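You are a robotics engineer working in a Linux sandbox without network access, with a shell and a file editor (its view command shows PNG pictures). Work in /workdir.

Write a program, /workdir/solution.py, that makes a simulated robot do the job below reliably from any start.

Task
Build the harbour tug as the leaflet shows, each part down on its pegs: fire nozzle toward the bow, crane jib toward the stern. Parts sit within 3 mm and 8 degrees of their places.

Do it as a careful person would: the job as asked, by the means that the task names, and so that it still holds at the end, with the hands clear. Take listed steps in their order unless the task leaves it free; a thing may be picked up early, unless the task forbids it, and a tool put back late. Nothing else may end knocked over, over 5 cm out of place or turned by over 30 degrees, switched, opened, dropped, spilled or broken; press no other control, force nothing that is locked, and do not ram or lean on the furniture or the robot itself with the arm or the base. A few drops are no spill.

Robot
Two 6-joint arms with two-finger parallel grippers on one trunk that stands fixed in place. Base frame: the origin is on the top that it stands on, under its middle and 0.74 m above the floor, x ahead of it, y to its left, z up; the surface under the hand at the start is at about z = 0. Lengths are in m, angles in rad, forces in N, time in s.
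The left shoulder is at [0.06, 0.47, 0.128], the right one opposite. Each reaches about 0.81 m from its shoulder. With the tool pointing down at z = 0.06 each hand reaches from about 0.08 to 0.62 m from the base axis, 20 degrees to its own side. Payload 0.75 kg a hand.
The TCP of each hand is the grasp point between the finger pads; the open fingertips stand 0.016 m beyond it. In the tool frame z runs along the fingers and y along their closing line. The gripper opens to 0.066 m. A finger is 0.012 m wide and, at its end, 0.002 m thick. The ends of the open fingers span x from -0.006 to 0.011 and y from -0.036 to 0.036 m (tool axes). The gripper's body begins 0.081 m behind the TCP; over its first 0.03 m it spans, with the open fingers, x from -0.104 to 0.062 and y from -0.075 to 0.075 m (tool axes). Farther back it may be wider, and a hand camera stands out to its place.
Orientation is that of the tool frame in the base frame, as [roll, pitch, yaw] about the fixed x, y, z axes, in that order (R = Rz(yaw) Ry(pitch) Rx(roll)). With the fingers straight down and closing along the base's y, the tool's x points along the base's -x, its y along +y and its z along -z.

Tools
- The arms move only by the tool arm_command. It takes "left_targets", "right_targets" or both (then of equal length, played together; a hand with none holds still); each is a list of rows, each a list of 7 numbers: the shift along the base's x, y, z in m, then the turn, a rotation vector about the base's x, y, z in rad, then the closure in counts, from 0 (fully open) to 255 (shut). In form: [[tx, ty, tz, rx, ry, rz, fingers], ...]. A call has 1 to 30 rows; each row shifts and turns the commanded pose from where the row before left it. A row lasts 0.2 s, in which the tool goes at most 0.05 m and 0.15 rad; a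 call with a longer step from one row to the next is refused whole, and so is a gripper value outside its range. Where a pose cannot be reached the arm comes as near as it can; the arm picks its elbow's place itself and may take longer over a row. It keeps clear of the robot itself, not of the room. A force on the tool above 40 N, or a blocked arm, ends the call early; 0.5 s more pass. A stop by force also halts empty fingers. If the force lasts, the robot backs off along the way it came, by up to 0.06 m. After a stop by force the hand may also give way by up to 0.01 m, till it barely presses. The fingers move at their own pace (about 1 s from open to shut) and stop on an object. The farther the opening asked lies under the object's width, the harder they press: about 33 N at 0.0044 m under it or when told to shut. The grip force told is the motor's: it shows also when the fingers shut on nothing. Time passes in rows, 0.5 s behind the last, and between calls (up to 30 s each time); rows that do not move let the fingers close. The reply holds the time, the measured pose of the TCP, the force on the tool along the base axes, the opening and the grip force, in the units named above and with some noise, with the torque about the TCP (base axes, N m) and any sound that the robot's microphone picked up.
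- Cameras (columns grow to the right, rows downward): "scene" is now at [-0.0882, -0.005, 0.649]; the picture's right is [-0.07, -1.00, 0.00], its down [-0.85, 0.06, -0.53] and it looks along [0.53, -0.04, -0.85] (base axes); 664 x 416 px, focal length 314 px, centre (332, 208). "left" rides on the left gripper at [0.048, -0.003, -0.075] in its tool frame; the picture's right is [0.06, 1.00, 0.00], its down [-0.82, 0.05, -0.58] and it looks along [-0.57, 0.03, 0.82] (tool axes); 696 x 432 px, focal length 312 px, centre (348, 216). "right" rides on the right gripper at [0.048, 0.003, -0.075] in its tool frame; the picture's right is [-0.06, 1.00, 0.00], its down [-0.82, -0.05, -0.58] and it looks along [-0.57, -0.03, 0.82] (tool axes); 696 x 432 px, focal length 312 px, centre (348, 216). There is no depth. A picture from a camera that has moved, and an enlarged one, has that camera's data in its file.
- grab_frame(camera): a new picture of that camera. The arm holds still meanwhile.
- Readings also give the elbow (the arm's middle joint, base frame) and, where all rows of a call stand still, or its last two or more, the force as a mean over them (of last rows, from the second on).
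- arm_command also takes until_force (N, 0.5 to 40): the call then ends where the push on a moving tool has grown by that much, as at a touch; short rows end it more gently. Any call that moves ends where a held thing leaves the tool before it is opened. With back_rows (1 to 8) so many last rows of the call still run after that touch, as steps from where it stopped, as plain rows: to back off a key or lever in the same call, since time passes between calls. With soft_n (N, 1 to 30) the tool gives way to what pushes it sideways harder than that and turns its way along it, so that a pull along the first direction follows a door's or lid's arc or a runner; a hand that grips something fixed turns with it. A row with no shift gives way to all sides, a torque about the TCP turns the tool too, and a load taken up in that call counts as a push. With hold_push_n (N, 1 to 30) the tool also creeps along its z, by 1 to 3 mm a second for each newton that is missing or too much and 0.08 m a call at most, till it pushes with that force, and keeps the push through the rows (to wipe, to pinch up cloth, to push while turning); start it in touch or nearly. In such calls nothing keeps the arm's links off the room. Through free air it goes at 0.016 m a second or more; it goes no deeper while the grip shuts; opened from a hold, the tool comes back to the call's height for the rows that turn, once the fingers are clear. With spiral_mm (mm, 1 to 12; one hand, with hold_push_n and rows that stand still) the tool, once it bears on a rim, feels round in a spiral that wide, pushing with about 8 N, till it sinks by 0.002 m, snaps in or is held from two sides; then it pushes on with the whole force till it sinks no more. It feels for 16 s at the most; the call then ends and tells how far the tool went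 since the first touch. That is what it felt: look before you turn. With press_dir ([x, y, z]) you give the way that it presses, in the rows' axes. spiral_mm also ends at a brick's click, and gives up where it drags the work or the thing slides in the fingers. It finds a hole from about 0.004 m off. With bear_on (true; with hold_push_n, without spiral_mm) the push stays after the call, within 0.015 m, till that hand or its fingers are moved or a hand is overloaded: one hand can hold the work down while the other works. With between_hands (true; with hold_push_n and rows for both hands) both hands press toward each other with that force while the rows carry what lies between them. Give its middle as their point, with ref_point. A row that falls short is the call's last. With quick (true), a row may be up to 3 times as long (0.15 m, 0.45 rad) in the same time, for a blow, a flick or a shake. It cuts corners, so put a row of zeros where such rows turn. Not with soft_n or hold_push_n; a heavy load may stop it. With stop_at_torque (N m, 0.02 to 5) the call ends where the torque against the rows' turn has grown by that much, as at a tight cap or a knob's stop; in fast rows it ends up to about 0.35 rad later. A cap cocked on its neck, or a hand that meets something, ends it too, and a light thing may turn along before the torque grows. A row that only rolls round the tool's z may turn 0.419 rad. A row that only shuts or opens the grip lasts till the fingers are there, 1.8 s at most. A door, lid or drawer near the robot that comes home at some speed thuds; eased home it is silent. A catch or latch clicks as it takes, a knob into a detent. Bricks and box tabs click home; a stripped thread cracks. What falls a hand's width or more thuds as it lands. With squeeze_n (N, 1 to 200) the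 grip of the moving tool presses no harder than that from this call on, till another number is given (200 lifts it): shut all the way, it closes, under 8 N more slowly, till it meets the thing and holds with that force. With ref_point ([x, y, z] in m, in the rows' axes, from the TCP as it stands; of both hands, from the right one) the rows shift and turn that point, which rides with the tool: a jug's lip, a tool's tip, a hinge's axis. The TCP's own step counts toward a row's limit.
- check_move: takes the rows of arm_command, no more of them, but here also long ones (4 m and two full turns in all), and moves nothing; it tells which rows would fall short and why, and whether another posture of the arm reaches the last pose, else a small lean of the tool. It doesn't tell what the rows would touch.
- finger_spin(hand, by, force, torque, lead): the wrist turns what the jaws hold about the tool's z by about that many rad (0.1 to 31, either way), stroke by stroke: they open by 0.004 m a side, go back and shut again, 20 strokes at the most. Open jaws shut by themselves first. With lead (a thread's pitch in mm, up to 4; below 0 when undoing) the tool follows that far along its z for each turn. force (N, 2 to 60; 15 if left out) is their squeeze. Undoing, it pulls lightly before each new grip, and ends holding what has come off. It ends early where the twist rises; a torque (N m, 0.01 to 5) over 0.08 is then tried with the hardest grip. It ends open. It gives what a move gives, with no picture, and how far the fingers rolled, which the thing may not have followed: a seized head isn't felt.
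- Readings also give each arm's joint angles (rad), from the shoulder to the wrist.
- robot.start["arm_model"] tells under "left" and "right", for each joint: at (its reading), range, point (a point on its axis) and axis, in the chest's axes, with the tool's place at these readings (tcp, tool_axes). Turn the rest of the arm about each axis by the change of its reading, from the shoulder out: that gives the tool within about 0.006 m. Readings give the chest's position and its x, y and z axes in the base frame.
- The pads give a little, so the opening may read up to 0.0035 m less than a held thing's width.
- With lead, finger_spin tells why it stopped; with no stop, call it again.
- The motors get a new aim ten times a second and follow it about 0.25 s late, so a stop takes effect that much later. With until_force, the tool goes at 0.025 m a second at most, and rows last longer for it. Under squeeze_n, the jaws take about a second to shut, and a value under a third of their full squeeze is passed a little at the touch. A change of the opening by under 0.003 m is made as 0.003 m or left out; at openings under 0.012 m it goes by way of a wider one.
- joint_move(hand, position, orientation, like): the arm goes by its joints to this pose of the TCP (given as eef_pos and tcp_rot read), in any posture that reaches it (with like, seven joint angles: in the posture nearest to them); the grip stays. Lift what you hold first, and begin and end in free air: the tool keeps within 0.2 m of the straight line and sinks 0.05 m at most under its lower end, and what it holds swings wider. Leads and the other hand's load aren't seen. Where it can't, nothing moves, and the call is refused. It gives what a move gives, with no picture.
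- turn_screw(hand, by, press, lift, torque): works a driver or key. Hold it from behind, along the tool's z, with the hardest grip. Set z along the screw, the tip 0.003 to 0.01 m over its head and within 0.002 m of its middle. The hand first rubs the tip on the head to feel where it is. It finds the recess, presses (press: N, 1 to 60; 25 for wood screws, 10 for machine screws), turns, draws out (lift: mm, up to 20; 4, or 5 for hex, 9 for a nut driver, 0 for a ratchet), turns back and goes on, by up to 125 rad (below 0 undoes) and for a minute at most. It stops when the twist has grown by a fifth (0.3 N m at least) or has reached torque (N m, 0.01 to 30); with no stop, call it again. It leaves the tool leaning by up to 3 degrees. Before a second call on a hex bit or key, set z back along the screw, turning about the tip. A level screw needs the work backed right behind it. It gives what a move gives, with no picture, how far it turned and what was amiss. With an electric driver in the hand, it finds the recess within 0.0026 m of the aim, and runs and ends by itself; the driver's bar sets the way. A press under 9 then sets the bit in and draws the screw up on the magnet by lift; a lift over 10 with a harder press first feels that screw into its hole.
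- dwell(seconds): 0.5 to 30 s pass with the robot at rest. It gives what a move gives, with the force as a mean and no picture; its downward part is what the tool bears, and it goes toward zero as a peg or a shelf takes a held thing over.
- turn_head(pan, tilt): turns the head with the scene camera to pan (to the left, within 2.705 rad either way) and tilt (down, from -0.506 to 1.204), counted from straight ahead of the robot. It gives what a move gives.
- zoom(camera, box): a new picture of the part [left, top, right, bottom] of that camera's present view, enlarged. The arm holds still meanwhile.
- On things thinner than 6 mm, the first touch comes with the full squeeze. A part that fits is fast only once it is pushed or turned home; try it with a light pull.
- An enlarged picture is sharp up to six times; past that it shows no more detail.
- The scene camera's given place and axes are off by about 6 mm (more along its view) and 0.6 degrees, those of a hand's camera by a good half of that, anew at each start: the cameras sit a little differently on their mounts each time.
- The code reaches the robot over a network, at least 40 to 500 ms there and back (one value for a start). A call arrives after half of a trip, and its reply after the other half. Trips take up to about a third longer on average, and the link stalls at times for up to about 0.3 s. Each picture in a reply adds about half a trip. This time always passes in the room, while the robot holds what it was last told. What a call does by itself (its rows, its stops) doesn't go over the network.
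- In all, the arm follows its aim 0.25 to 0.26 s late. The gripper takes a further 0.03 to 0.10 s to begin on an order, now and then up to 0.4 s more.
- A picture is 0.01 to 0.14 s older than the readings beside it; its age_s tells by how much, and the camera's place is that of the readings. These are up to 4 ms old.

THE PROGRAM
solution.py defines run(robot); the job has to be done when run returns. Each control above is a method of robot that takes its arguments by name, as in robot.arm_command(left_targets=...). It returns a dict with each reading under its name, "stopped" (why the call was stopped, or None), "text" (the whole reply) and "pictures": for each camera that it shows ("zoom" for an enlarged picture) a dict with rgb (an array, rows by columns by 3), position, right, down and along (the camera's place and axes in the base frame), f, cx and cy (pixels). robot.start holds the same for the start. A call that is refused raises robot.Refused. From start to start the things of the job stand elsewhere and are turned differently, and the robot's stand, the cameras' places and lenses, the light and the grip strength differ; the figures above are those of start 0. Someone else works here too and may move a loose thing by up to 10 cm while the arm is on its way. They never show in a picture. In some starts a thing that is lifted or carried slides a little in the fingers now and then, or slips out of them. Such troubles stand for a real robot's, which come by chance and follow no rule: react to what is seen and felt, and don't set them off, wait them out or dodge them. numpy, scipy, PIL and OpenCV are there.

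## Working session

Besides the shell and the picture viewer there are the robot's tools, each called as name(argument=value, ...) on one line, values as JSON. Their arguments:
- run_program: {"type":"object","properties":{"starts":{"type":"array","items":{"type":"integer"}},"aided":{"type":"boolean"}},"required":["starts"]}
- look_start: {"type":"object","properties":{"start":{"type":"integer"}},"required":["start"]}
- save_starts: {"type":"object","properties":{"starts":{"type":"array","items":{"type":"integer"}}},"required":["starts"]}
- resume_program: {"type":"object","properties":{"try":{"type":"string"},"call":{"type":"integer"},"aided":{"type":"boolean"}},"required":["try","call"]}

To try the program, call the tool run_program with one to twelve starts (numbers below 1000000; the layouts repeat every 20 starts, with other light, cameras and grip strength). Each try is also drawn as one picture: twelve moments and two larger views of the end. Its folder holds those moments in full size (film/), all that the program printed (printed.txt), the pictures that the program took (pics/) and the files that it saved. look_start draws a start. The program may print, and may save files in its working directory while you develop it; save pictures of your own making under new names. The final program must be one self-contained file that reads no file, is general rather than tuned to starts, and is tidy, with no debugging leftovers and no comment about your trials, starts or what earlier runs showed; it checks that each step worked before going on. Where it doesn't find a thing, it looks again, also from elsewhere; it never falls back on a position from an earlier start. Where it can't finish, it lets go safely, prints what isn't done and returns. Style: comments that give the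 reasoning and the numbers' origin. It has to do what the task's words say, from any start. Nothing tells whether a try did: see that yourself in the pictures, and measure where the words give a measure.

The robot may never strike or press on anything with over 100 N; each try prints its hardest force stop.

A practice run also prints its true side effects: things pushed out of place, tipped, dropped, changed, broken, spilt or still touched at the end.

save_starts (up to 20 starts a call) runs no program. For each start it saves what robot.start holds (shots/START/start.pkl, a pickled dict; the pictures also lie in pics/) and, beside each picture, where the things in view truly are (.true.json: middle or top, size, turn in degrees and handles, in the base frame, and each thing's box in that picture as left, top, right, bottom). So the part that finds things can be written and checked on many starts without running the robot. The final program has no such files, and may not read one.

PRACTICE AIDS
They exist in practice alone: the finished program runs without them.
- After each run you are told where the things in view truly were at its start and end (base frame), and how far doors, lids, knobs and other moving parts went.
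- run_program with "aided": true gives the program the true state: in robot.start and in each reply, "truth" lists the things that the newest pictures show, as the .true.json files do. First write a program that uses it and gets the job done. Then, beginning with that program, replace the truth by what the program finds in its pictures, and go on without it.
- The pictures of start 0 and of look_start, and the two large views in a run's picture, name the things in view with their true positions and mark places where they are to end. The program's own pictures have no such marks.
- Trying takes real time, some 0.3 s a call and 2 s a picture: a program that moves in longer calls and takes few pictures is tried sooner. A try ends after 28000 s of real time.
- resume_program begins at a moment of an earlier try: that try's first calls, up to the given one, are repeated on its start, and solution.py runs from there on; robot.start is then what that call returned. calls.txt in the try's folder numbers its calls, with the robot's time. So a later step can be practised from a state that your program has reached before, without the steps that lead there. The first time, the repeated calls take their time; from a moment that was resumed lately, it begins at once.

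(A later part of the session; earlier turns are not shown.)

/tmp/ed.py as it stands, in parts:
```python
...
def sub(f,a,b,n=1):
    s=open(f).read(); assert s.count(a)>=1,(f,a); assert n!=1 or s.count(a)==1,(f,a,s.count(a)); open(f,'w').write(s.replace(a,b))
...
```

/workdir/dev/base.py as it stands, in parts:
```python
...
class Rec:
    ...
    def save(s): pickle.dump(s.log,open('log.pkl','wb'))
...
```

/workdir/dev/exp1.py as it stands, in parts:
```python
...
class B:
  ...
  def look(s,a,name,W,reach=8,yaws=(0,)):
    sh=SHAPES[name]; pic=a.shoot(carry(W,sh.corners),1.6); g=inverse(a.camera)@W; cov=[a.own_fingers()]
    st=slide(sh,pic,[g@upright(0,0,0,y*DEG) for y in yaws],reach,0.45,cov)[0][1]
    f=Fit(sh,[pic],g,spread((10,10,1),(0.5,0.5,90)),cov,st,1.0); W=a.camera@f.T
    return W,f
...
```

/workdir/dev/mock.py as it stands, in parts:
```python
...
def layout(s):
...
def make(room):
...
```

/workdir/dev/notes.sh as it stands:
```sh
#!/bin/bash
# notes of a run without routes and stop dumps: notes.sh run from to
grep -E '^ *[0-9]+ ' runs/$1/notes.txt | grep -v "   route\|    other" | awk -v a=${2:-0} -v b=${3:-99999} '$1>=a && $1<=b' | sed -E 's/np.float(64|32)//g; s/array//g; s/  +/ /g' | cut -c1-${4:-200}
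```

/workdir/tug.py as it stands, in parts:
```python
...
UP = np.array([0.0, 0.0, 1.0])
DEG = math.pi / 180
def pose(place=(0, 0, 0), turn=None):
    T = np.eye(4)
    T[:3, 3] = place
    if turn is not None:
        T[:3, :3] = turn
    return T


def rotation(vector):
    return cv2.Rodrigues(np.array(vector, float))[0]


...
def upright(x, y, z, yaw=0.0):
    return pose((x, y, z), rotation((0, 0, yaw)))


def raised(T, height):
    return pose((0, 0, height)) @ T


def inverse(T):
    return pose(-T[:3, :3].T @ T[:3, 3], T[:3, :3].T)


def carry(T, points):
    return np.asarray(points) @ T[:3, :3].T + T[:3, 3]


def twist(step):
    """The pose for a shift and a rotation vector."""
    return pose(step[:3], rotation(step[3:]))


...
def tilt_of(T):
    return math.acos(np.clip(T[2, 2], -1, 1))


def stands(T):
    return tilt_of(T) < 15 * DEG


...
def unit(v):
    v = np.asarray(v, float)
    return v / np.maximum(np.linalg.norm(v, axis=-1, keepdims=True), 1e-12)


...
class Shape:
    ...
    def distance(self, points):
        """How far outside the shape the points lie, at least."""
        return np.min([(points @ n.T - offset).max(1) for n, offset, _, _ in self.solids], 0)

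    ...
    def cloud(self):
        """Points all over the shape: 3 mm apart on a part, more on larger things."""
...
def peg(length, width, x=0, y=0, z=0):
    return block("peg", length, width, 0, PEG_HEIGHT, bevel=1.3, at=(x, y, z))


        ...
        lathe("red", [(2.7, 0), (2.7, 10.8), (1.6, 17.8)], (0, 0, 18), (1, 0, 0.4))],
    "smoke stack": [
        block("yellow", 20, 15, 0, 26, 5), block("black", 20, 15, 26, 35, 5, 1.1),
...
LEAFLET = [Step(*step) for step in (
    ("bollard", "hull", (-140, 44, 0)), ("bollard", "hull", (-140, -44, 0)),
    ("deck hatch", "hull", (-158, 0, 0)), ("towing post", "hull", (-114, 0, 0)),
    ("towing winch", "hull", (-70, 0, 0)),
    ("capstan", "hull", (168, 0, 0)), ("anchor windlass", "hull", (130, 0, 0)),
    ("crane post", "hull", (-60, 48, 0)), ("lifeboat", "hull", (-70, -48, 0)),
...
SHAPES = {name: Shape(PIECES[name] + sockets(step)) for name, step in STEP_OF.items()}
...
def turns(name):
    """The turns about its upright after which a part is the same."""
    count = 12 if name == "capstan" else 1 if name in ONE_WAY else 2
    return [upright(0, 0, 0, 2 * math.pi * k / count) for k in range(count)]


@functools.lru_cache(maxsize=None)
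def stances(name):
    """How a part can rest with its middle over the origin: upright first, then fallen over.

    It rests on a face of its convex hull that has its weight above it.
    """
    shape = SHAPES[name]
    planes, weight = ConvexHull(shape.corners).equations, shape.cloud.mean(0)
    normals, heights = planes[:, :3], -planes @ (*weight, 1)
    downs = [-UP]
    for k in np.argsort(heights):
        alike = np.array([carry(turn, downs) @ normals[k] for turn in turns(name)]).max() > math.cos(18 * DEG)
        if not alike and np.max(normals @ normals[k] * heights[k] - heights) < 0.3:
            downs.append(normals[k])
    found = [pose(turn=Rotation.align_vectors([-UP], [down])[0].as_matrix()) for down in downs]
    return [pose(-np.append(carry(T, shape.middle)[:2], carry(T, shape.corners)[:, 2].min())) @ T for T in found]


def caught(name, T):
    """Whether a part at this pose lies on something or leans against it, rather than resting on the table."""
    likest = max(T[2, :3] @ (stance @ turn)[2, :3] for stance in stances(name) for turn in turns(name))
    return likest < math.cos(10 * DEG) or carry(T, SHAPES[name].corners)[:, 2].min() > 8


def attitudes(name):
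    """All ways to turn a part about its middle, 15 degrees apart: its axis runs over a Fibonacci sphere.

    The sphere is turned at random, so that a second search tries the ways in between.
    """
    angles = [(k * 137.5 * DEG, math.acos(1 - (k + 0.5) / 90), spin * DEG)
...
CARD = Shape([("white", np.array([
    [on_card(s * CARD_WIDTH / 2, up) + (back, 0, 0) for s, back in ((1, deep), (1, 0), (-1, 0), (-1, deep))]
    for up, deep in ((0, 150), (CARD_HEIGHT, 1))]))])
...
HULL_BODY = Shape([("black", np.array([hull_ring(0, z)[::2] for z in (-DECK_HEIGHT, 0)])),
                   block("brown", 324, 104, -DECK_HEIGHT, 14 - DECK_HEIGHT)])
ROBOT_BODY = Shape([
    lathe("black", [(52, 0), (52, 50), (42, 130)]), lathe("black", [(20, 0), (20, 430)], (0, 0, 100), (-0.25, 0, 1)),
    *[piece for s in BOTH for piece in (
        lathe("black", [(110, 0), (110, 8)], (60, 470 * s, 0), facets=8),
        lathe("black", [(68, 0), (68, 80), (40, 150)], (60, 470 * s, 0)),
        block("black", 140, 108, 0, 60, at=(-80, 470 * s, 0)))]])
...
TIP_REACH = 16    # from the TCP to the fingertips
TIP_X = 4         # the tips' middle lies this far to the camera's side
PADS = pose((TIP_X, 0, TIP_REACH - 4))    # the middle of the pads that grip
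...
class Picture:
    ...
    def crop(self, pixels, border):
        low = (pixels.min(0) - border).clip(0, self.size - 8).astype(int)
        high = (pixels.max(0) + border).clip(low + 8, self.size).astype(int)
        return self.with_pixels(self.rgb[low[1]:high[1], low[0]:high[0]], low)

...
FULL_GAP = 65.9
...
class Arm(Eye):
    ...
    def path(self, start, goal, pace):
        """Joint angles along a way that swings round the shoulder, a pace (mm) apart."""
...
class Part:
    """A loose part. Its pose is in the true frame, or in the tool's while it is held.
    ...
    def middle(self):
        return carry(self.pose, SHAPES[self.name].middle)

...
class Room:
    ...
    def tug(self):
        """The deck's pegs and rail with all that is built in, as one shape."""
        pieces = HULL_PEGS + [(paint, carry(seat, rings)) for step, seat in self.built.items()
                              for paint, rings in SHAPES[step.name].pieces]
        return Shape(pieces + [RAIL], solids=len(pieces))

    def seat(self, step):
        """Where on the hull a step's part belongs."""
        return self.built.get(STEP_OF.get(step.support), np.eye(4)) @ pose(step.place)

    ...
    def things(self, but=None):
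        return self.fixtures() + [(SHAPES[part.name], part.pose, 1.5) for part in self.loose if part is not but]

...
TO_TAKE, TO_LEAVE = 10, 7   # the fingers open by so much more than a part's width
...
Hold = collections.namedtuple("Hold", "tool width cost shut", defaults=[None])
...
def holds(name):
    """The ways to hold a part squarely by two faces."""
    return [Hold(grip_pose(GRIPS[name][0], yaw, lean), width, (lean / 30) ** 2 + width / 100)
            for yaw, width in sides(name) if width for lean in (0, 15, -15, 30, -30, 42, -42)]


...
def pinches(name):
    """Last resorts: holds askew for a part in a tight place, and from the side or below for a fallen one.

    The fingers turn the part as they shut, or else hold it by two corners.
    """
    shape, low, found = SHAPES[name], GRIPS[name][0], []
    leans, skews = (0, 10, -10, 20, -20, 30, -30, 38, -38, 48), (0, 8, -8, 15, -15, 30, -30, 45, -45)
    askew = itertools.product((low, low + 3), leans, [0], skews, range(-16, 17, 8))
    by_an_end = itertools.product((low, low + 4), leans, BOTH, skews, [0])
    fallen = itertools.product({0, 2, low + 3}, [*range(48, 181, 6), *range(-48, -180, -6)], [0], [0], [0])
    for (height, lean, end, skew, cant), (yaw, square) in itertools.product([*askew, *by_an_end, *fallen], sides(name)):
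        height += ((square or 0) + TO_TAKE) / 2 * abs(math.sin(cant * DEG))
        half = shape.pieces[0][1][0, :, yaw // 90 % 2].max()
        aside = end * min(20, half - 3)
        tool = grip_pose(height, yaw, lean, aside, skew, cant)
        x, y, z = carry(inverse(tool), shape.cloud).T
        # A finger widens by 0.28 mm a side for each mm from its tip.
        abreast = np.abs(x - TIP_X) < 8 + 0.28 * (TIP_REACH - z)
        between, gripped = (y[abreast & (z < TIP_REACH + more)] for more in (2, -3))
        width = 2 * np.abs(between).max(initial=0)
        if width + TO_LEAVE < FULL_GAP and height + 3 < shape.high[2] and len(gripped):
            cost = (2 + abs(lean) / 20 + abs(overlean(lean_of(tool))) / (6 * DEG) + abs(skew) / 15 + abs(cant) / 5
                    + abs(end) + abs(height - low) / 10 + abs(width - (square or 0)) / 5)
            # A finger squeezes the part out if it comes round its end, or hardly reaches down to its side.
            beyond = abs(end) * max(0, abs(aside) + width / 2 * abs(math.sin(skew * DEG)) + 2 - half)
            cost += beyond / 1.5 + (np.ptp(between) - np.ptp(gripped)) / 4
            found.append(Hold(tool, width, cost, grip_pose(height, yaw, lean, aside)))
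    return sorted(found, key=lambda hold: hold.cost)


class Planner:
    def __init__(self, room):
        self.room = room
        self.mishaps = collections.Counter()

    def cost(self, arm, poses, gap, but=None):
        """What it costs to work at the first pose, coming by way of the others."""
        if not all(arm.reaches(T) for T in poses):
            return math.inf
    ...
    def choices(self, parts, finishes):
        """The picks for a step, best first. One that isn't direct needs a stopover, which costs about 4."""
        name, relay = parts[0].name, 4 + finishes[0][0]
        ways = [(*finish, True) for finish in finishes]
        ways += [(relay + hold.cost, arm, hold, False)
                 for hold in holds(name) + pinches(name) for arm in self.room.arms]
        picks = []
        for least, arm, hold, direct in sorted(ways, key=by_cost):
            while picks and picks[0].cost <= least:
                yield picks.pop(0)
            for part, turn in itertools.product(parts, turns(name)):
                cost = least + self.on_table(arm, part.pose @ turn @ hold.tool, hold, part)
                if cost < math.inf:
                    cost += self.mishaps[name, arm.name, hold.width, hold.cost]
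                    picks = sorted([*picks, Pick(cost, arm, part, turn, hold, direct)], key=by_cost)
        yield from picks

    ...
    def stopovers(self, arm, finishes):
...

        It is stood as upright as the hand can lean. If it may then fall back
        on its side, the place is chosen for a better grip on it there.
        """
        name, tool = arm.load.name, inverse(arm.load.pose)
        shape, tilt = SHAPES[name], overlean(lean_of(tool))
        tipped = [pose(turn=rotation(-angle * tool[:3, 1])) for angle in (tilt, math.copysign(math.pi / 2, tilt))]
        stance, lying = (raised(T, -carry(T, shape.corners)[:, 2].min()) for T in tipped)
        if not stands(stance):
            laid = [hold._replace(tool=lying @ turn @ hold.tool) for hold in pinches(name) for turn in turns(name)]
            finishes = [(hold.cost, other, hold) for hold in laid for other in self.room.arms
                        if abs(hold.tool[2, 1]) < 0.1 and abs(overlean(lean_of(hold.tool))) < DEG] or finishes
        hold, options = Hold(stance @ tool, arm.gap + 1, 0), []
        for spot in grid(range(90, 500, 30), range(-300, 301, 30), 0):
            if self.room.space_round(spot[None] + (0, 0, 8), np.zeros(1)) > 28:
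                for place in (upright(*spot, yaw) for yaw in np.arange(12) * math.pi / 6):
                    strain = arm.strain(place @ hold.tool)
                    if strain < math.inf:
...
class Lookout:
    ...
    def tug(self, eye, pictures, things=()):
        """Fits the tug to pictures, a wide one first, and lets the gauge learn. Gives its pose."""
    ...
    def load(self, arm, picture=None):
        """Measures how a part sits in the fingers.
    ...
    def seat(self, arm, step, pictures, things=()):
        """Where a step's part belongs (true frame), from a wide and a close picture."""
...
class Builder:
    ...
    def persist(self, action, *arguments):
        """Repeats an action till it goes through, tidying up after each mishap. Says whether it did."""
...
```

```bash
cd /workdir && dev/notes.sh 026_start158 485 903 210 | head -20; echo; dev/notes.sh 026_start168 804 1003 210 | head -24; cat dev/ends.py; ./py dev/ends.py 026
```

```text
 485 TEST DROP deckhouse [58.62 87.53 70.42 0.04 0.22 -3.4 ]
 486 MISHAP test drop of the deckhouse 
 487 LOST near [ 432.56 -228.84 158.26]
 490 survey [('deckhouse', [442.0, -248.0], 1, 0.56)]
 490 survey []
 490 MISHAP no hand can take the deckhouse 
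 494 survey [('deckhouse', [448.0, -231.0], 1, 0.63)]
 494 survey []
 494 MISHAP no hand can take the deckhouse 
 498 survey []
 498 survey [('deckhouse', [448.0, -231.0], 2, 0.67)]
 498 MISHAP no hand can take the deckhouse 
 504 real 1800.19 cpu 237.16 MB 226.20

 804 TEST DROP roof [ 61.27 43.92 112.25 0.26 -7.72 12.27]
 805 MISHAP test drop of the roof 
 806 LOST near [295.74 12.57 198.75]
 809 survey [('radar', [443.0, 159.0], 0, 0.73)]
 809 survey [('roof', [522.0, 3.0], 180, 0.76)]
 809 MISHAP no hand can take the roof 
 813 survey [('radar', [443.0, 158.0], 0, 0.71)]
 813 survey []
 821 survey [('radar', [442.0, 155.0], 0, 0.76)]
 821 survey []
 825 survey [('radar', [445.0, 158.0], 0, 0.73)]
 825 survey []
 825 next view right [ 368.54 -102.3 210. 163.28 -75.77 0. ] 18.00 ['roof']
 830 survey []
 830 survey [('roof', [522.0, 2.0], 179, 0.81)]
 830 MISHAP no hand can take the roof 
 834 survey []
 834 survey [('roof', [523.0, 2.0], 179, 0.81)]
 842 survey [('radar', [442.0, 155.0], 0, 0.77)]
 842 survey [('roof', [520.0, -1.0], 180, 0.7)]
 846 survey [('radar', [445.0, 158.0], 0, 0.74)]
 846 survey [('roof', [523.0, 2.0], 180, 0.78)]
 846 next view right [ 368.54 -102.3 210. 76.07 -163.14 -0. ] 48.60 ['roof']
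 851 survey [('radar', [444.0, 158.0], 0, 0.74)]
"""ends.py prefix: the last hand picture of each run of a batch (the check of the radar)"""
import sys,glob; from PIL import Image, ImageDraw
fs=sorted(glob.glob(f'/workdir/runs/{sys.argv[1]}*')); W,H=464,288; S=Image.new('RGB',(W*4,H*((len(fs)+3)//4)))
for k,d in enumerate(fs):
    p=[f for f in sorted(glob.glob(d+'/pics/*.png'),key=lambda f:int(f.split('/')[-1].split('_')[0])) if 'zoom' not in f][-1]
    im=Image.open(p).convert('RGB').resize((W,H)); ImageDraw.Draw(im).text((4,4),d.split('/')[-1],fill='yellow'); S.paste(im,(k%4*W,k//4*H))
S.save('/tmp/a.png')
```

```bash
cd /workdir && dev/notes.sh 026_start155 691 712 330 | tail -n +8; grep -A3 " STOP" runs/026_start155/notes.txt | cut -c1-500 | sed -n '5,14p'; grep "out of reach" runs/026_start155/notes.txt | grep -v MISHAP | cut -c1-600 | head -4;  dev/notes.sh 026_start153 703 903 210 | grep -A3 -B3 MISHAP; ./py - <<'EOF'
from PIL import Image
S=Image.new('RGB',(1280,1600))
for k,s in enumerate((153,155,158,168)):
    im=Image.open(f'/workdir/runs/026_start{s}/film.png').convert('RGB'); S.paste(im.crop((0,600,1280,1000)),(0,400*k))
S.save('/tmp/b.png')
EOF
```

```text
 691 stance 90 0.73 0.61 True 0.79 [ 60.84 -31.11 20.9 90.29 5.51 4.42]
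 693 STOP clock: 982.7
 693 MISHAP the right arm was stopped: out of reach 
 695 STOP clock: 985.0
 695 MISHAP the right arm was stopped: out of reach 
 697 STOP clock: 987.1
 697 MISHAP the right arm was stopped: out of reach 
 699 STOP clock: 989.2
 699 MISHAP the right arm was stopped: out of reach 
 701 STOP clock: 991.3
 701 MISHAP the right arm was stopped: out of reach 
 703 STOP clock: 993.4
 703 MISHAP the right arm was stopped: out of reach 
 705 STOP clock: 995.5
 705 MISHAP the right arm was stopped: out of reach 
 707 STOP clock: 997.6
 707 MISHAP the right arm was stopped: out of reach 
 709 STOP clock: 999.7
 709 MISHAP the right arm was stopped: out of reach 
 711 STOP clock: 1001.8
 711 MISHAP the right arm was stopped: out of reach 
--
 693    STOP clock: 982.7
left_eef_pos: [0.2889, 0.4167, 0.3304]
left_tcp_rot: [-3.135, 0.061, -3.124]
left_force: [-0.1, -1.0, 0.1]
--
 695    STOP clock: 985.0
left_eef_pos: [0.2889, 0.4167, 0.3304]
left_tcp_rot: [-3.135, 0.061, -3.124]
left_force: [0.5, -0.1, 1.2]
right hand out of reach, approached as far as the arm can: row 3 (row 3: the arm would meet the robot's body; short by 0.008 m and 0.0 rad)
right hand out of reach, approached as far as the arm can: row 1 (row 1: the arm would meet the robot's body; short by 0.021 m and 0.035 rad)
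right hand out of reach, approached as far as the arm can: row 1 (row 1: the arm would meet the robot's body; short by 0.022 m and 0.035 rad)
right hand out of reach, approached as far as the arm can: row 1 (row 1: the arm would meet the robot's body; short by 0.023 m and 0.035 rad)
 729 survey []
 729 anyhow [ 405.95 -141.55 20. ] [('wheelhouse', ([ 405.95, -141.55, 20. , 0. , 0. , 0. ]), 0, 0, 0)]
 729 survey []
 739 MISHAP 516.0 is not a number from 0 to 416 
 743 survey []
 743 survey []
 747 survey [('roof', [432.0, -425.0], 0, 0.78)]
--
 892 next view right [ 241.26 -554.52 210. 143.01 109.31 0. ] 13.40 ['wheelhouse']
 897 survey []
 897 survey []
 897 MISHAP the wheelhouse is nowhere to be seen 
 903 real 3136.30 cpu 713.12 MB 287.15
```

View /tmp/b.png

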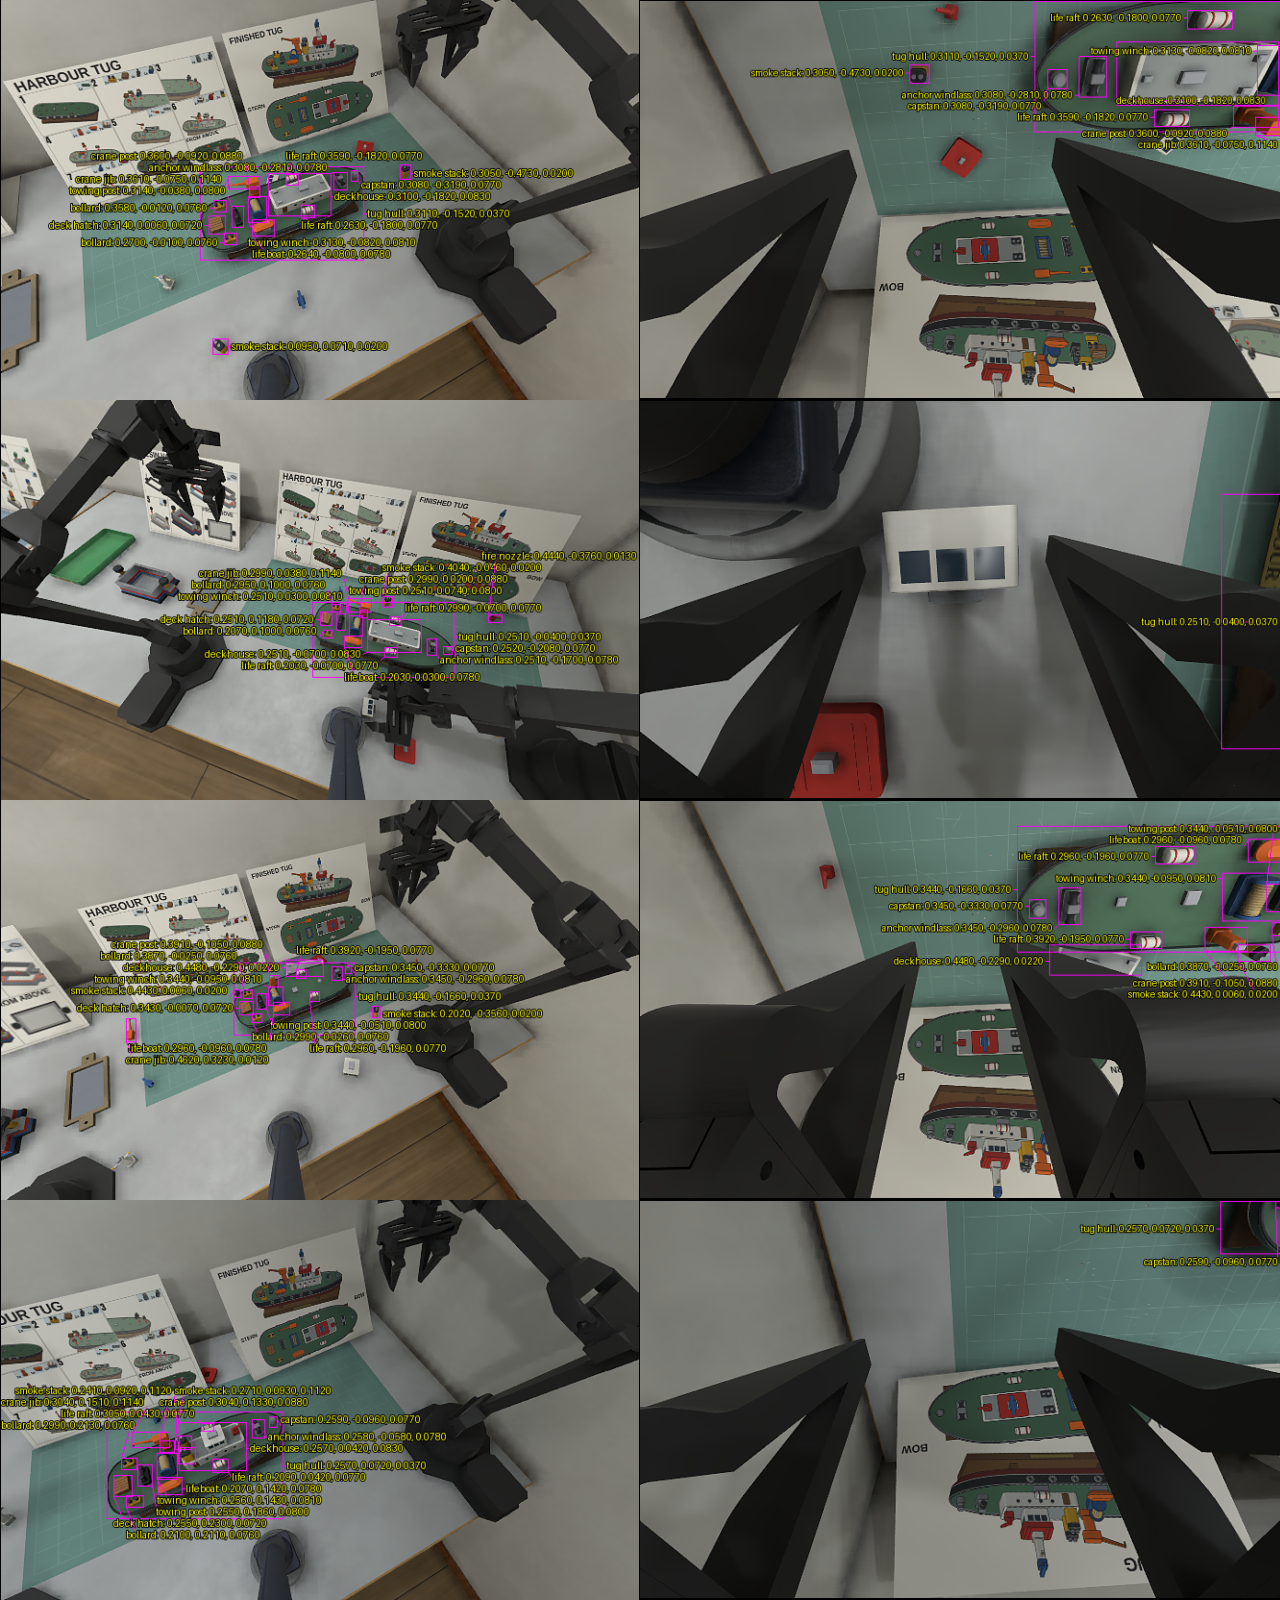

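```bash
cd /workdir && cat dev/replay.py dev/whyhold.py dev/fallen.py dev/lost.py; cat dev/selfcol.py 2>/dev/null | head -40
```

```text
"""a robot that gives back what a run's log holds"""
import sys; sys.path[:0]=['/workdir','/workdir/dev']
from fitmodel import *
import devlog
class End(Exception): pass
class Replay:
    class Refused(Exception): pass
    def __init__(s,run,upto=10**9,notes=True):
        s.L=load_log(run); s.n=0; s.upto=upto; d=glob.glob(f'/workdir/runs/{run}*')[0]; s.dir=d
        s.start=dict(s.L[0]['res']); s.start['pictures']={c:s.pic(f'{d}/pics/000_{c}.png',p) for c,p in s.start['pictures'].items()}
        devlog.S.robot=s; devlog.S.f=sys.stdout if notes else None
    def pic(s,f,p): return dict(p,rgb=np.array(Image.open(f).convert('RGB')))
    def __getattr__(s,name):
        def g(**kw):
            if s.n+1>=len(s.L) or s.n>=s.upto: raise End(s.n)
            s.n+=1; e=s.L[s.n]
            if e['name']!=name: raise End(f'call {s.n}: {name} instead of {e["name"]}')
            if e['res'] is None: raise s.Refused(e['err'])
            r=dict(e['res']); r['pictures']={c:s.pic(e['file'],p) for c,p in r['pictures'].items()}; return r
        return g
def replay(run,upto,notes=False):
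    r=Replay(run,upto,notes); b=Builder(r)
    try: b.build()
    except End as e: print('ended',e)
    return b
"""why the square holds of a part are refused: whyhold.py run name"""
import sys; sys.path[:0]=['/workdir','/workdir/dev']
from mock import *
def scene(run,name):
    K=pickle.load(open(f'/workdir/runs/{run}/kept.pkl','rb')); room=[k for k in K if k['kind']=='room'][0]
    bot,b=make(room); k=[st.name for st in LEAFLET].index(name)
    for st in LEAFLET[:k]: b.room.built[st]=b.room.seat(st)
    b.room.loose=[p for p in b.room.loose if p.name in [st.name for st in LEAFLET[k:]]]
    return bot,b,[p for p in b.room.loose if p.name==name][0]
def nearest(b,arm,T,gap,but):
    cloud=hand_cloud(round(gap)); pts,rad=carry(T,cloud),0.05*(TIP_REACH-cloud[:,2]); out=[]
    bend,elbow,wrist=arm.bones(T); links=np.vstack([bend,np.linspace(elbow,wrist,10)])
    for sh,P,m in b.room.things(but):
        nm='card' if sh is CARD else 'hull' if sh in (HULL,HULL_BODY) else 'robot' if sh is ROBOT_BODY else [n for n in SHAPES if SHAPES[n] is sh][0]
        d=sh.distance(carry(inverse(P),pts))-rad-m; out.append((d.min(),nm,cloud[d.argmin()].round().tolist()))
        d=sh.distance(carry(inverse(P),links))-LINK_RADIUS-m; out.append((d.min(),nm,'link'))
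    out.append(((pts[:,2]-rad).min()+5,'table',cloud[(pts[:,2]-rad).argmin()].round().tolist()))
    d,nm,w=min(out,key=lambda o:o[0]); return '%.0f %s %s'%(d,nm,w)
if __name__=='__main__':
    bot,b,part=scene(*sys.argv[1:3]); print(part.pose[:3,3].round(),yaw_of(part.pose)/DEG,[(T[:2,3],round(yaw_of(T)/DEG)) for T in b.room.cards])
    for arm in b.arms:
        for hold in holds(part.name):
            for turn in turns(part.name):
                T=part.pose@turn@hold.tool; lean=lean_of(hold.tool)/DEG
                if T[0,2]<0.1: continue
                print(arm.name,'w',hold.width,'lean %.0f'%lean,'z',T[:3,2].round(2),[arm.reaches(P) for P in (T,T@LOOK)],arm.joints_for(T).round(2),nearest(b,arm,T,hold.width+10,part),'|',nearest(b,arm,T@LOOK,hold.width+10,part))
"""mock test of picking up fallen parts"""
import sys; sys.path[:0]=['/workdir','/workdir/dev']
from mock import *
def settle(name,T):
    sh=SHAPES[name]; w=sh.cloud.mean(0); C=sh.corners-w; d=T[:3,:3].T@-UP; d0=d.copy(); r=np.random.default_rng(0)
    h=lambda D:(C@D.T).max(0)
    for k in range(400):
        D=unit(d+r.normal(0,0.02,(40,3))); D=np.vstack([d,D]); d=D[h(D).argmin()]
    R=T[:3,:3]@Rotation.align_vectors([d0],[d])[0].as_matrix(); P=pose(T[:3,3],R)
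    return raised(P,-carry(P,sh.corners)[:,2].min())
rng=np.random.default_rng(int(sys.argv[1]))
for name in sys.argv[2:] or SHAPES:
    out=[]
    for trial in range(5):
        room=layout(int(rng.integers(20))); bot,b=make(room); k=[st.name for st in LEAFLET].index(name); k+=LEAFLET[min(k+1,19)].name==name and k<19
        for st in LEAFLET[:k]: b.room.built[st]=b.room.seat(st)
        P=[p for p in b.room.loose if p.name==name]
        if not P: continue
        p=P[0]; b.room.loose=[p]+[q for q in b.room.loose if q.name in [st.name for st in LEAFLET[k+1:]]]
        while 1:
            T=settle(name,pose(p.pose[:3,3],Rotation.random(random_state=rng).as_matrix()))
            if not stands(T): break
        p.pose=T; hist=['%d'%round(tilt_of(T)/DEG)]
        lg=b.let_go
        def let_go(arm,room_):
            b.last=arm.tool@arm.load.pose; lg(arm,room_)
        def search(near):
            T=settle(name,b.last); hist.append('%d~%d'%(round(tilt_of(b.last)/DEG),round(tilt_of(T)/DEG))); b.room.loose.append(Part(name,T))
        b.let_go=let_go; b.look.search=search; b.look.missing=lambda:[] if any(q.name==name for q in b.room.loose) else [name]
        import io
        with contextlib.redirect_stdout(io.StringIO()) as f: ok=b.persist(b.do,LEAFLET[k])
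        out.append('>'.join(hist)+(' ok%d'%len(bot.picks) if ok else ' FAIL '+f.getvalue().split('\n')[-2][9:22]))
    print(name,out,flush=True)
import glob,re,pickle,numpy as np
for f in sorted(glob.glob('runs/0[12]*/notes.txt')):
    run=f.split('/')[1]; L=open(f).read().split('\n'); name=None
    try: K=[k for k in pickle.load(open(f.replace('notes.txt','kept.pkl'),'rb')) if k['kind']=='room']; H=K[0]['hull']
    except Exception: H=None
    for i,l in enumerate(L):
        m=re.match(r' *(\d+) PICK (.*) (left|right) cost .* at (\[.*?\])',l)
        if m: name,n0,at=m[2],int(m[1]),m[4]
        if 'LOST near' in l and not any('DROP' in x for x in L[max(0,i-40):i]):
            p=np.array(l.split('[')[1].strip(' ]').split(),float); loc=(np.linalg.inv(H)@np.r_[p,1])[:3] if H is not None else p
            nxt=next((x for x in L[i:] if 'PICK' in x),'')
            m=re.match(r' *(\d+) PICK (.*) (left|right) cost .* at (\[.*?\])',nxt)
            print(run,name,'calls after pick',int(l.split()[0])-n0,'hull frame',loc.round(),'->',re.sub(' +',' ',m[4]) if m else None)
```

```bash
cd /workdir && mkdir -p old026_src && cp src/*.py old026_src/ && cat > /tmp/e.py <<'EOF'
import sys; sys.path[:0]=['/workdir/dev']
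from ed import *
f='src/55_plan.py'
sub(f,'''@functools.lru_cache(maxsize=None)
def pinches(name):''','''def in_fingers(shape, tool, *beyond):
    """The tool's y of those points of a part that fingers would close on, were they so much longer."""
    x, y, z = carry(inverse(tool), shape.cloud).T
    # A finger widens by 0.28 mm a side for each mm from its tip.
    abreast = np.abs(x - TIP_X) < 8 + 0.28 * (TIP_REACH - z)
    return [y[abreast & (z < TIP_REACH + more)] for more in beyond]


@functools.lru_cache(maxsize=None)
def pinches(name):''')
between(f,'''        x, y, z = carry(inverse(tool), shape.cloud).T
        # A finger widens''','''        width = 2 * np.abs(between)''','''        between, gripped = in_fingers(shape, tool, 2, -3)
''')
sub(f,'"""Last resorts: holds askew','"""Awkward holds: askew')
sub(f,'''class Planner:''','''@functools.lru_cache(maxsize=None)
def grabs(name):
    """Last resorts, which only fetch a part out of a corner: along any axis, anywhere on its body or by a peg."""
    shape, found = SHAPES[name], []
    for piece, axis in itertools.product([shape.pieces[0], *(p for p in shape.pieces if p[0] == "peg")], range(3)):
        low, high = piece[1].min((0, 1)), piece[1].max((0, 1))
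        places = [np.linspace(a + 5, b - 5, 1 + int(b - a) // 15) if k != axis and b - a > 15 else [(a + b) / 2]
                  for k, (a, b) in enumerate(zip(low, high))]
        if piece[0] == "peg":
            places[2] = [low[2] + 5]
        elif axis == 2:
            places[2] = [shape.middle[2]]
        for place, spin in itertools.product(itertools.product(*places), range(0, 360, 15)):
            pads = pose(place, np.roll(np.eye(3), axis - 1, 0) @ rotation((0, spin * DEG, 0)))
            shut = pads @ inverse(PADS)
            if carry(inverse(shut), shape.corners)[:, 2].min() < -55:
                continue
            for cant, skew in itertools.product((0, 12, -12, 24, -24), (0, 15, -15)):
                tool = pads @ twist((0, 0, 0, cant * DEG, 0, skew * DEG)) @ inverse(PADS)
                between, gripped = in_fingers(shape, tool, 0.5, -3)
                width = 2 * np.abs(between).max(initial=0)
                if 9 < width < FULL_GAP - TO_LEAVE and len(gripped):
                    cost = (16 + np.linalg.norm(place - shape.middle) / 15 + abs(cant) / 5 + abs(skew) / 10
                            + (width - np.ptp(gripped)) / 3 + 2 * (piece[0] == "peg"))
                    found.append(Hold(tool, width, cost, shut))
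    return found


class Planner:''')
sub(f,'for hold in holds(name) + pinches(name) for arm','for hold in holds(name) + pinches(name) + grabs(name) for arm')
sub(f,'''        if not stands(stance):
''','''        if abs(tool[2, 1]) > 0.7:
            # Held by its top and bottom, it can only be laid on its side.
            stance = lying = min((T @ turn for T in stances(name) for turn in turns(name)),
                                 key=lambda T: (T @ tool)[2, 2])
        if not stands(stance):
''')
EOF
./py /tmp/e.py && ./build.sh && cat > dev/corner.py <<'EOF'
"""mock test of parts that have come to rest against the hull, a leaflet or the post"""
import sys,io; sys.path[:0]=['/workdir','/workdir/dev']
from mock import *
def settle(name,T):
    sh=SHAPES[name]; w=sh.cloud.mean(0); C=sh.corners-w; d=T[:3,:3].T@-UP; d0=d.copy(); r=np.random.default_rng(0)
    h=lambda D:(C@D.T).max(0)
    for k in range(400):
        D=unit(d+r.normal(0,0.02,(40,3))); D=np.vstack([d,D]); d=D[h(D).argmin()]
    R=T[:3,:3]@Rotation.align_vectors([d0],[d])[0].as_matrix(); P=pose(T[:3,3],R)
    return raised(P,-carry(P,sh.corners)[:,2].min())
def case(seed):
    rng=np.random.default_rng(seed); name=rng.choice(['deckhouse','wheelhouse','roof','deckhouse','wheelhouse','roof','smoke stack','mast'])
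    lay=int(rng.integers(20)); room=layout(lay); bot,b=make(room); k=[st.name for st in LEAFLET].index(name); k+=name=='smoke stack'
    for st in LEAFLET[:k]: b.room.built[st]=b.room.seat(st)
    b.room.loose=[q for q in b.room.loose if q.name in [st.name for st in LEAFLET[k+1:]]]
    sh=SHAPES[name]; gap=lambda T:min(s.distance(carry(inverse(P)@T,sh.cloud[::3])).min() for s,P,m in b.room.things())
    while 1:
        T=settle(name,pose((0,0,0),Rotation.random(random_state=rng).as_matrix()))
        if rng.random()<0.25: T=upright(0,0,0,rng.uniform(0,6.3))
        T=pose((*room['hull'][:2,3]+rng.normal(0,(120,150)),0))@T
        if not (60<T[0,3]<480 and gap(T)>20): continue
        a=rng.uniform(0,6.3); d=pose((np.cos(a),np.sin(a),0)); want=rng.uniform(0,12); n=0
        while gap(T)>want and n<120: T=d@T; n+=1
        if n<120: break
    near=min((s.distance(carry(inverse(P)@T,sh.cloud[::3])).min(),'card' if s is CARD else 'hull' if s is HULL_BODY else 'robot' if s is ROBOT_BODY else 'part') for s,P,m in b.room.things())
    part=Part(name,T); b.room.loose.append(part); return bot,b,part,k,lay,near
def play(bot,b,part,k):
    name=part.name; hist=['%d'%round(tilt_of(part.pose)/DEG)]; lg=b.let_go
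    def let_go(arm,room_): b.last=arm.tool@arm.load.pose; lg(arm,room_)
    def search(near):
        if not hasattr(b,'last'): return
        T=settle(name,b.last); hist.append('%d~%d'%(round(tilt_of(b.last)/DEG),round(tilt_of(T)/DEG))); b.room.loose.append(Part(name,T))
    b.let_go=let_go; b.look.search=search; b.look.missing=lambda:[] if any(q.name==name and q.quality for q in b.room.loose) else [name]
    t=time.process_time()
    with contextlib.redirect_stdout(io.StringIO()) as f: ok=b.persist(b.do,LEAFLET[k])
    return '>'.join(hist)+' '+'>'.join('%s%.0f'%(p.arm.name[0],p.cost) for p in bot.picks)+(' ok' if ok else ' FAIL '+f.getvalue().split('\n')[0][9:32])+' %.0fs'%(time.process_time()-t)
if __name__=='__main__':
    if '-old' in sys.argv: tug.grabs=lambda n:[]
    if '-v' in sys.argv: devlog.S.f=sys.stderr
    for seed in [int(a) for a in sys.argv[1:] if a[0]!='-']:
        bot,b,part,k,lay,near=case(seed); print(seed,part.name,'lay',lay,part.middle.round(),'%.0f %s'%near,end=' | '); print(play(bot,b,part,k),flush=True)
EOF
./py - <<'EOF'
import sys,time; sys.path[:0]=['/workdir','/workdir/dev']
from tug import *
for n in SHAPES:
    t=time.time(); g=grabs(n); print(n,len(pinches(n)),len(g),'%.1f'%(time.time()-t),'%.0f'%max(h.cost for h in pinches(n)),end='; ')
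EOF
(timeout 400 ./py dev/corner.py -old $(seq 0 39) > /tmp/o1 2>&1 &) ; timeout 400 ./py dev/corner.py -old $(seq 40 79) > /tmp/o2 2>&1; sleep 10; cat /tmp/o1 /tmp/o2 | grep -c ok;  cat /tmp/o1 /tmp/o2 | grep -v " ok"
```

```text
bollard 2790 1800 0.4 35; deck hatch 2430 3960 0.5 35; towing post 2790 2520 0.4 35; towing winch 2633 3814 0.6 35; capstan 2790 1800 0.4 38; anchor windlass 2790 3960 0.5 35; crane post 2790 3613 0.5 37; lifeboat 2790 3960 0.5 46; life raft 2790 1800 0.4 35; deckhouse 902 8263 2.9 35; crane jib 3734 2457 0.6 48; wheelhouse 2326 7642 1.0 35; fire nozzle 5580 1080 0.6 38; smoke stack 2790 2880 0.4 35; roof 1592 8767 0.8 35; mast 2790 3484 0.5 40; radar 2790 1800 0.4 48; 68
1 deckhouse lay 10 [ 192. -157.   17.] 1 hull | 180  FAIL no hand can take the de 2s
16 wheelhouse lay 11 [196. -21.  20.] 10 hull | 90  FAIL no hand can take the wh 7s
24 deckhouse lay 6 [ 377. -356.   26.] 8 part | 90  FAIL no hand can take the de 1s
34 deckhouse lay 0 [ 271. -191.   26.] -0 hull | 90  FAIL no hand can take the de 2s
49 deckhouse lay 7 [419. 218.  26.] 6 part | 90  FAIL no hand can take the de 1s
50 smoke stack lay 15 [58. 37.  8.] 1 robot | 90  FAIL no hand can take the sm 3s
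51 deckhouse lay 18 [ 240. -128.   16.] 11 hull | 0  FAIL no hand can take the de 7s
53 smoke stack lay 0 [ 246. -193.   10.] 10 hull | 90  FAIL no hand can take the sm 13s
70 roof lay 7 [174. 196.  25.] 2 hull | 90  FAIL no hand can take the ro 18s
73 smoke stack lay 9 [231. -50.   8.] 9 hull | 90  FAIL no hand can take the sm 3s
```

```bash
cd /workdir && cat /tmp/o1 /tmp/o2 | grep -v " ok" | tail -3; (timeout 500 ./py dev/corner.py 1 16 24 34 49 > /tmp/o3 2>&1 &) ; timeout 500 ./py dev/corner.py 50 51 53 70 73 > /tmp/o4 2>&1; sleep 20; cat /tmp/o3 /tmp/o4; cat /tmp/o1 /tmp/o2 | grep " ok" | grep -E " [lr](1[6-9]|[2-9][0-9])" 
```

```text
53 smoke stack lay 0 [ 246. -193.   10.] 10 hull | 90  FAIL no hand can take the sm 13s
70 roof lay 7 [174. 196.  25.] 2 hull | 90  FAIL no hand can take the ro 18s
73 smoke stack lay 9 [231. -50.   8.] 9 hull | 90  FAIL no hand can take the sm 3s
1 deckhouse lay 10 [ 192. -157.   17.] 1 hull | 180>127~180>82~90 r25>r21>r1 ok 12s
16 wheelhouse lay 11 [196. -21.  20.] 10 hull | 90>90~90 r20>r1 ok 9s
24 deckhouse lay 6 [ 377. -356.   26.] 8 part | 90>90~90>90~90 r21>r21>r1 ok 7s
34 deckhouse lay 0 [ 271. -191.   26.] -0 hull | 90>90~90>90~90>90~90>90~90>90~90>90~90>90~90>90~90 r21>r21>r21>r21>r21>r21>r21>r21>r21 FAIL the deckhouse comes no  38s
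49 deckhouse lay 7 [419. 218.  26.] 6 part | 90>90~90>90~90>90~90>90~90>90~90>90~90>90~90>90~90 l21>l21>l21>l21>l21>l21>l21>l21>l21 FAIL the deckhouse comes no  30s
50 smoke stack lay 15 [58. 37.  8.] 1 robot | 90  FAIL no hand can take the sm 33s
51 deckhouse lay 18 [ 240. -128.   16.] 11 hull | 0 r24>r1 ok 12s
53 smoke stack lay 0 [ 246. -193.   10.] 10 hull | 90>90~90 r21>r9>r0 ok 18s
70 roof lay 7 [174. 196.  25.] 2 hull | 90>90~90 l21>l2 ok 18s
73 smoke stack lay 9 [231. -50.   8.] 9 hull | 90>90~90 r21>r2 ok 4s
0 smoke stack lay 12 [338. -44.  10.] 10 hull | 90>46~90 r20>r4 ok 24s
4 roof lay 18 [ 388. -363.   23.] 11 hull | 90>64~0 r23>r0 ok 22s
6 deckhouse lay 10 [167.  28.  17.] 10 hull | 180>108~180>84~90 l33>l28>r9>r1 ok 9s
9 deckhouse lay 17 [ 475. -409.   17.] 4 card | 180>108~180>76~0 r33>r25>r1 ok 5s
11 wheelhouse lay 2 [ 340. -202.   17.] 11 hull | 153>46~0 r19>r0 ok 4s
20 mast lay 5 [466. -27.   8.] 6 card | 95>60~95 r28>r15>r0 ok 16s
22 smoke stack lay 7 [335. 113.  10.] 9 hull | 90 r20>l0 ok 11s
23 deckhouse lay 13 [496. -40.  17.] 7 card | 180>88~90 l28>l6>r1 ok 7s
25 wheelhouse lay 3 [121. -78.  17.] 7 part | 153>124~149>52~0 r36>r20>r0 ok 12s
26 smoke stack lay 9 [ 164. -395.    8.] 4 robot | 90>52~90 r20>l6>r0 ok 40s
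27 deckhouse lay 13 [501. 285.  17.] 3 card | 180>84~90 l28>l6>r1 ok 7s
31 wheelhouse lay 18 [314.  56.  18.] 8 hull | 149>66~90 l23>l9>r0 ok 13s
33 mast lay 8 [463. 278.   8.] 9 card | 95>42~95 l25>l12>l0 ok 17s
36 deckhouse lay 3 [129. 320.  17.] 2 robot | 180>76~90 l25>r2 ok 4s
45 mast lay 11 [391.  44.   8.] 10 hull | 95>24~95 l17>l15>r0 ok 16s
46 wheelhouse lay 18 [ 526. -156.   17.] 1 card | 153>100~90 r31>r1 ok 4s
47 deckhouse lay 14 [353. 258.  17.] 4 part | 180>96~90 l30>l1 ok 4s
48 wheelhouse lay 7 [461. 197.  17.] 4 card | 153>64~90 l23>l2 ok 5s
56 roof lay 14 [ 245. -243.    9.] 7 hull | 161>108~161>64~0 r32>r22>r0 ok 8s
62 deckhouse lay 12 [372.  20.  17.] 10 hull | 180>94~90 l30>l6>r1 ok 8s
66 mast lay 18 [80. 28.  8.] 8 robot | 95>64~95 l27>l12>r0 ok 25s
68 deckhouse lay 9 [259.  77.  17.] 8 hull | 180>90~90 l29>r9>r1 ok 5s
69 deckhouse lay 11 [205. 106.  17.] 2 hull | 180>96~90 l30>r9>r1 ok 5s
74 wheelhouse lay 17 [185. -19.  20.] 6 hull | 90 l17>r0 ok 5s
75 roof lay 4 [ 364. -377.    9.] 1 hull | 161>82~90 r28>l9>r0 ok 8s
77 deckhouse lay 15 [ 337. -197.   17.] 2 hull | 0 r17>r1 ok 7s
78 roof lay 8 [160. 135.   9.] 1 hull | 180>90~90 l28>l10>l0 ok 11s
79 deckhouse lay 18 [ 129. -167.   17.] -0 part | 180>94~90 r30>r4 ok 6s
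```

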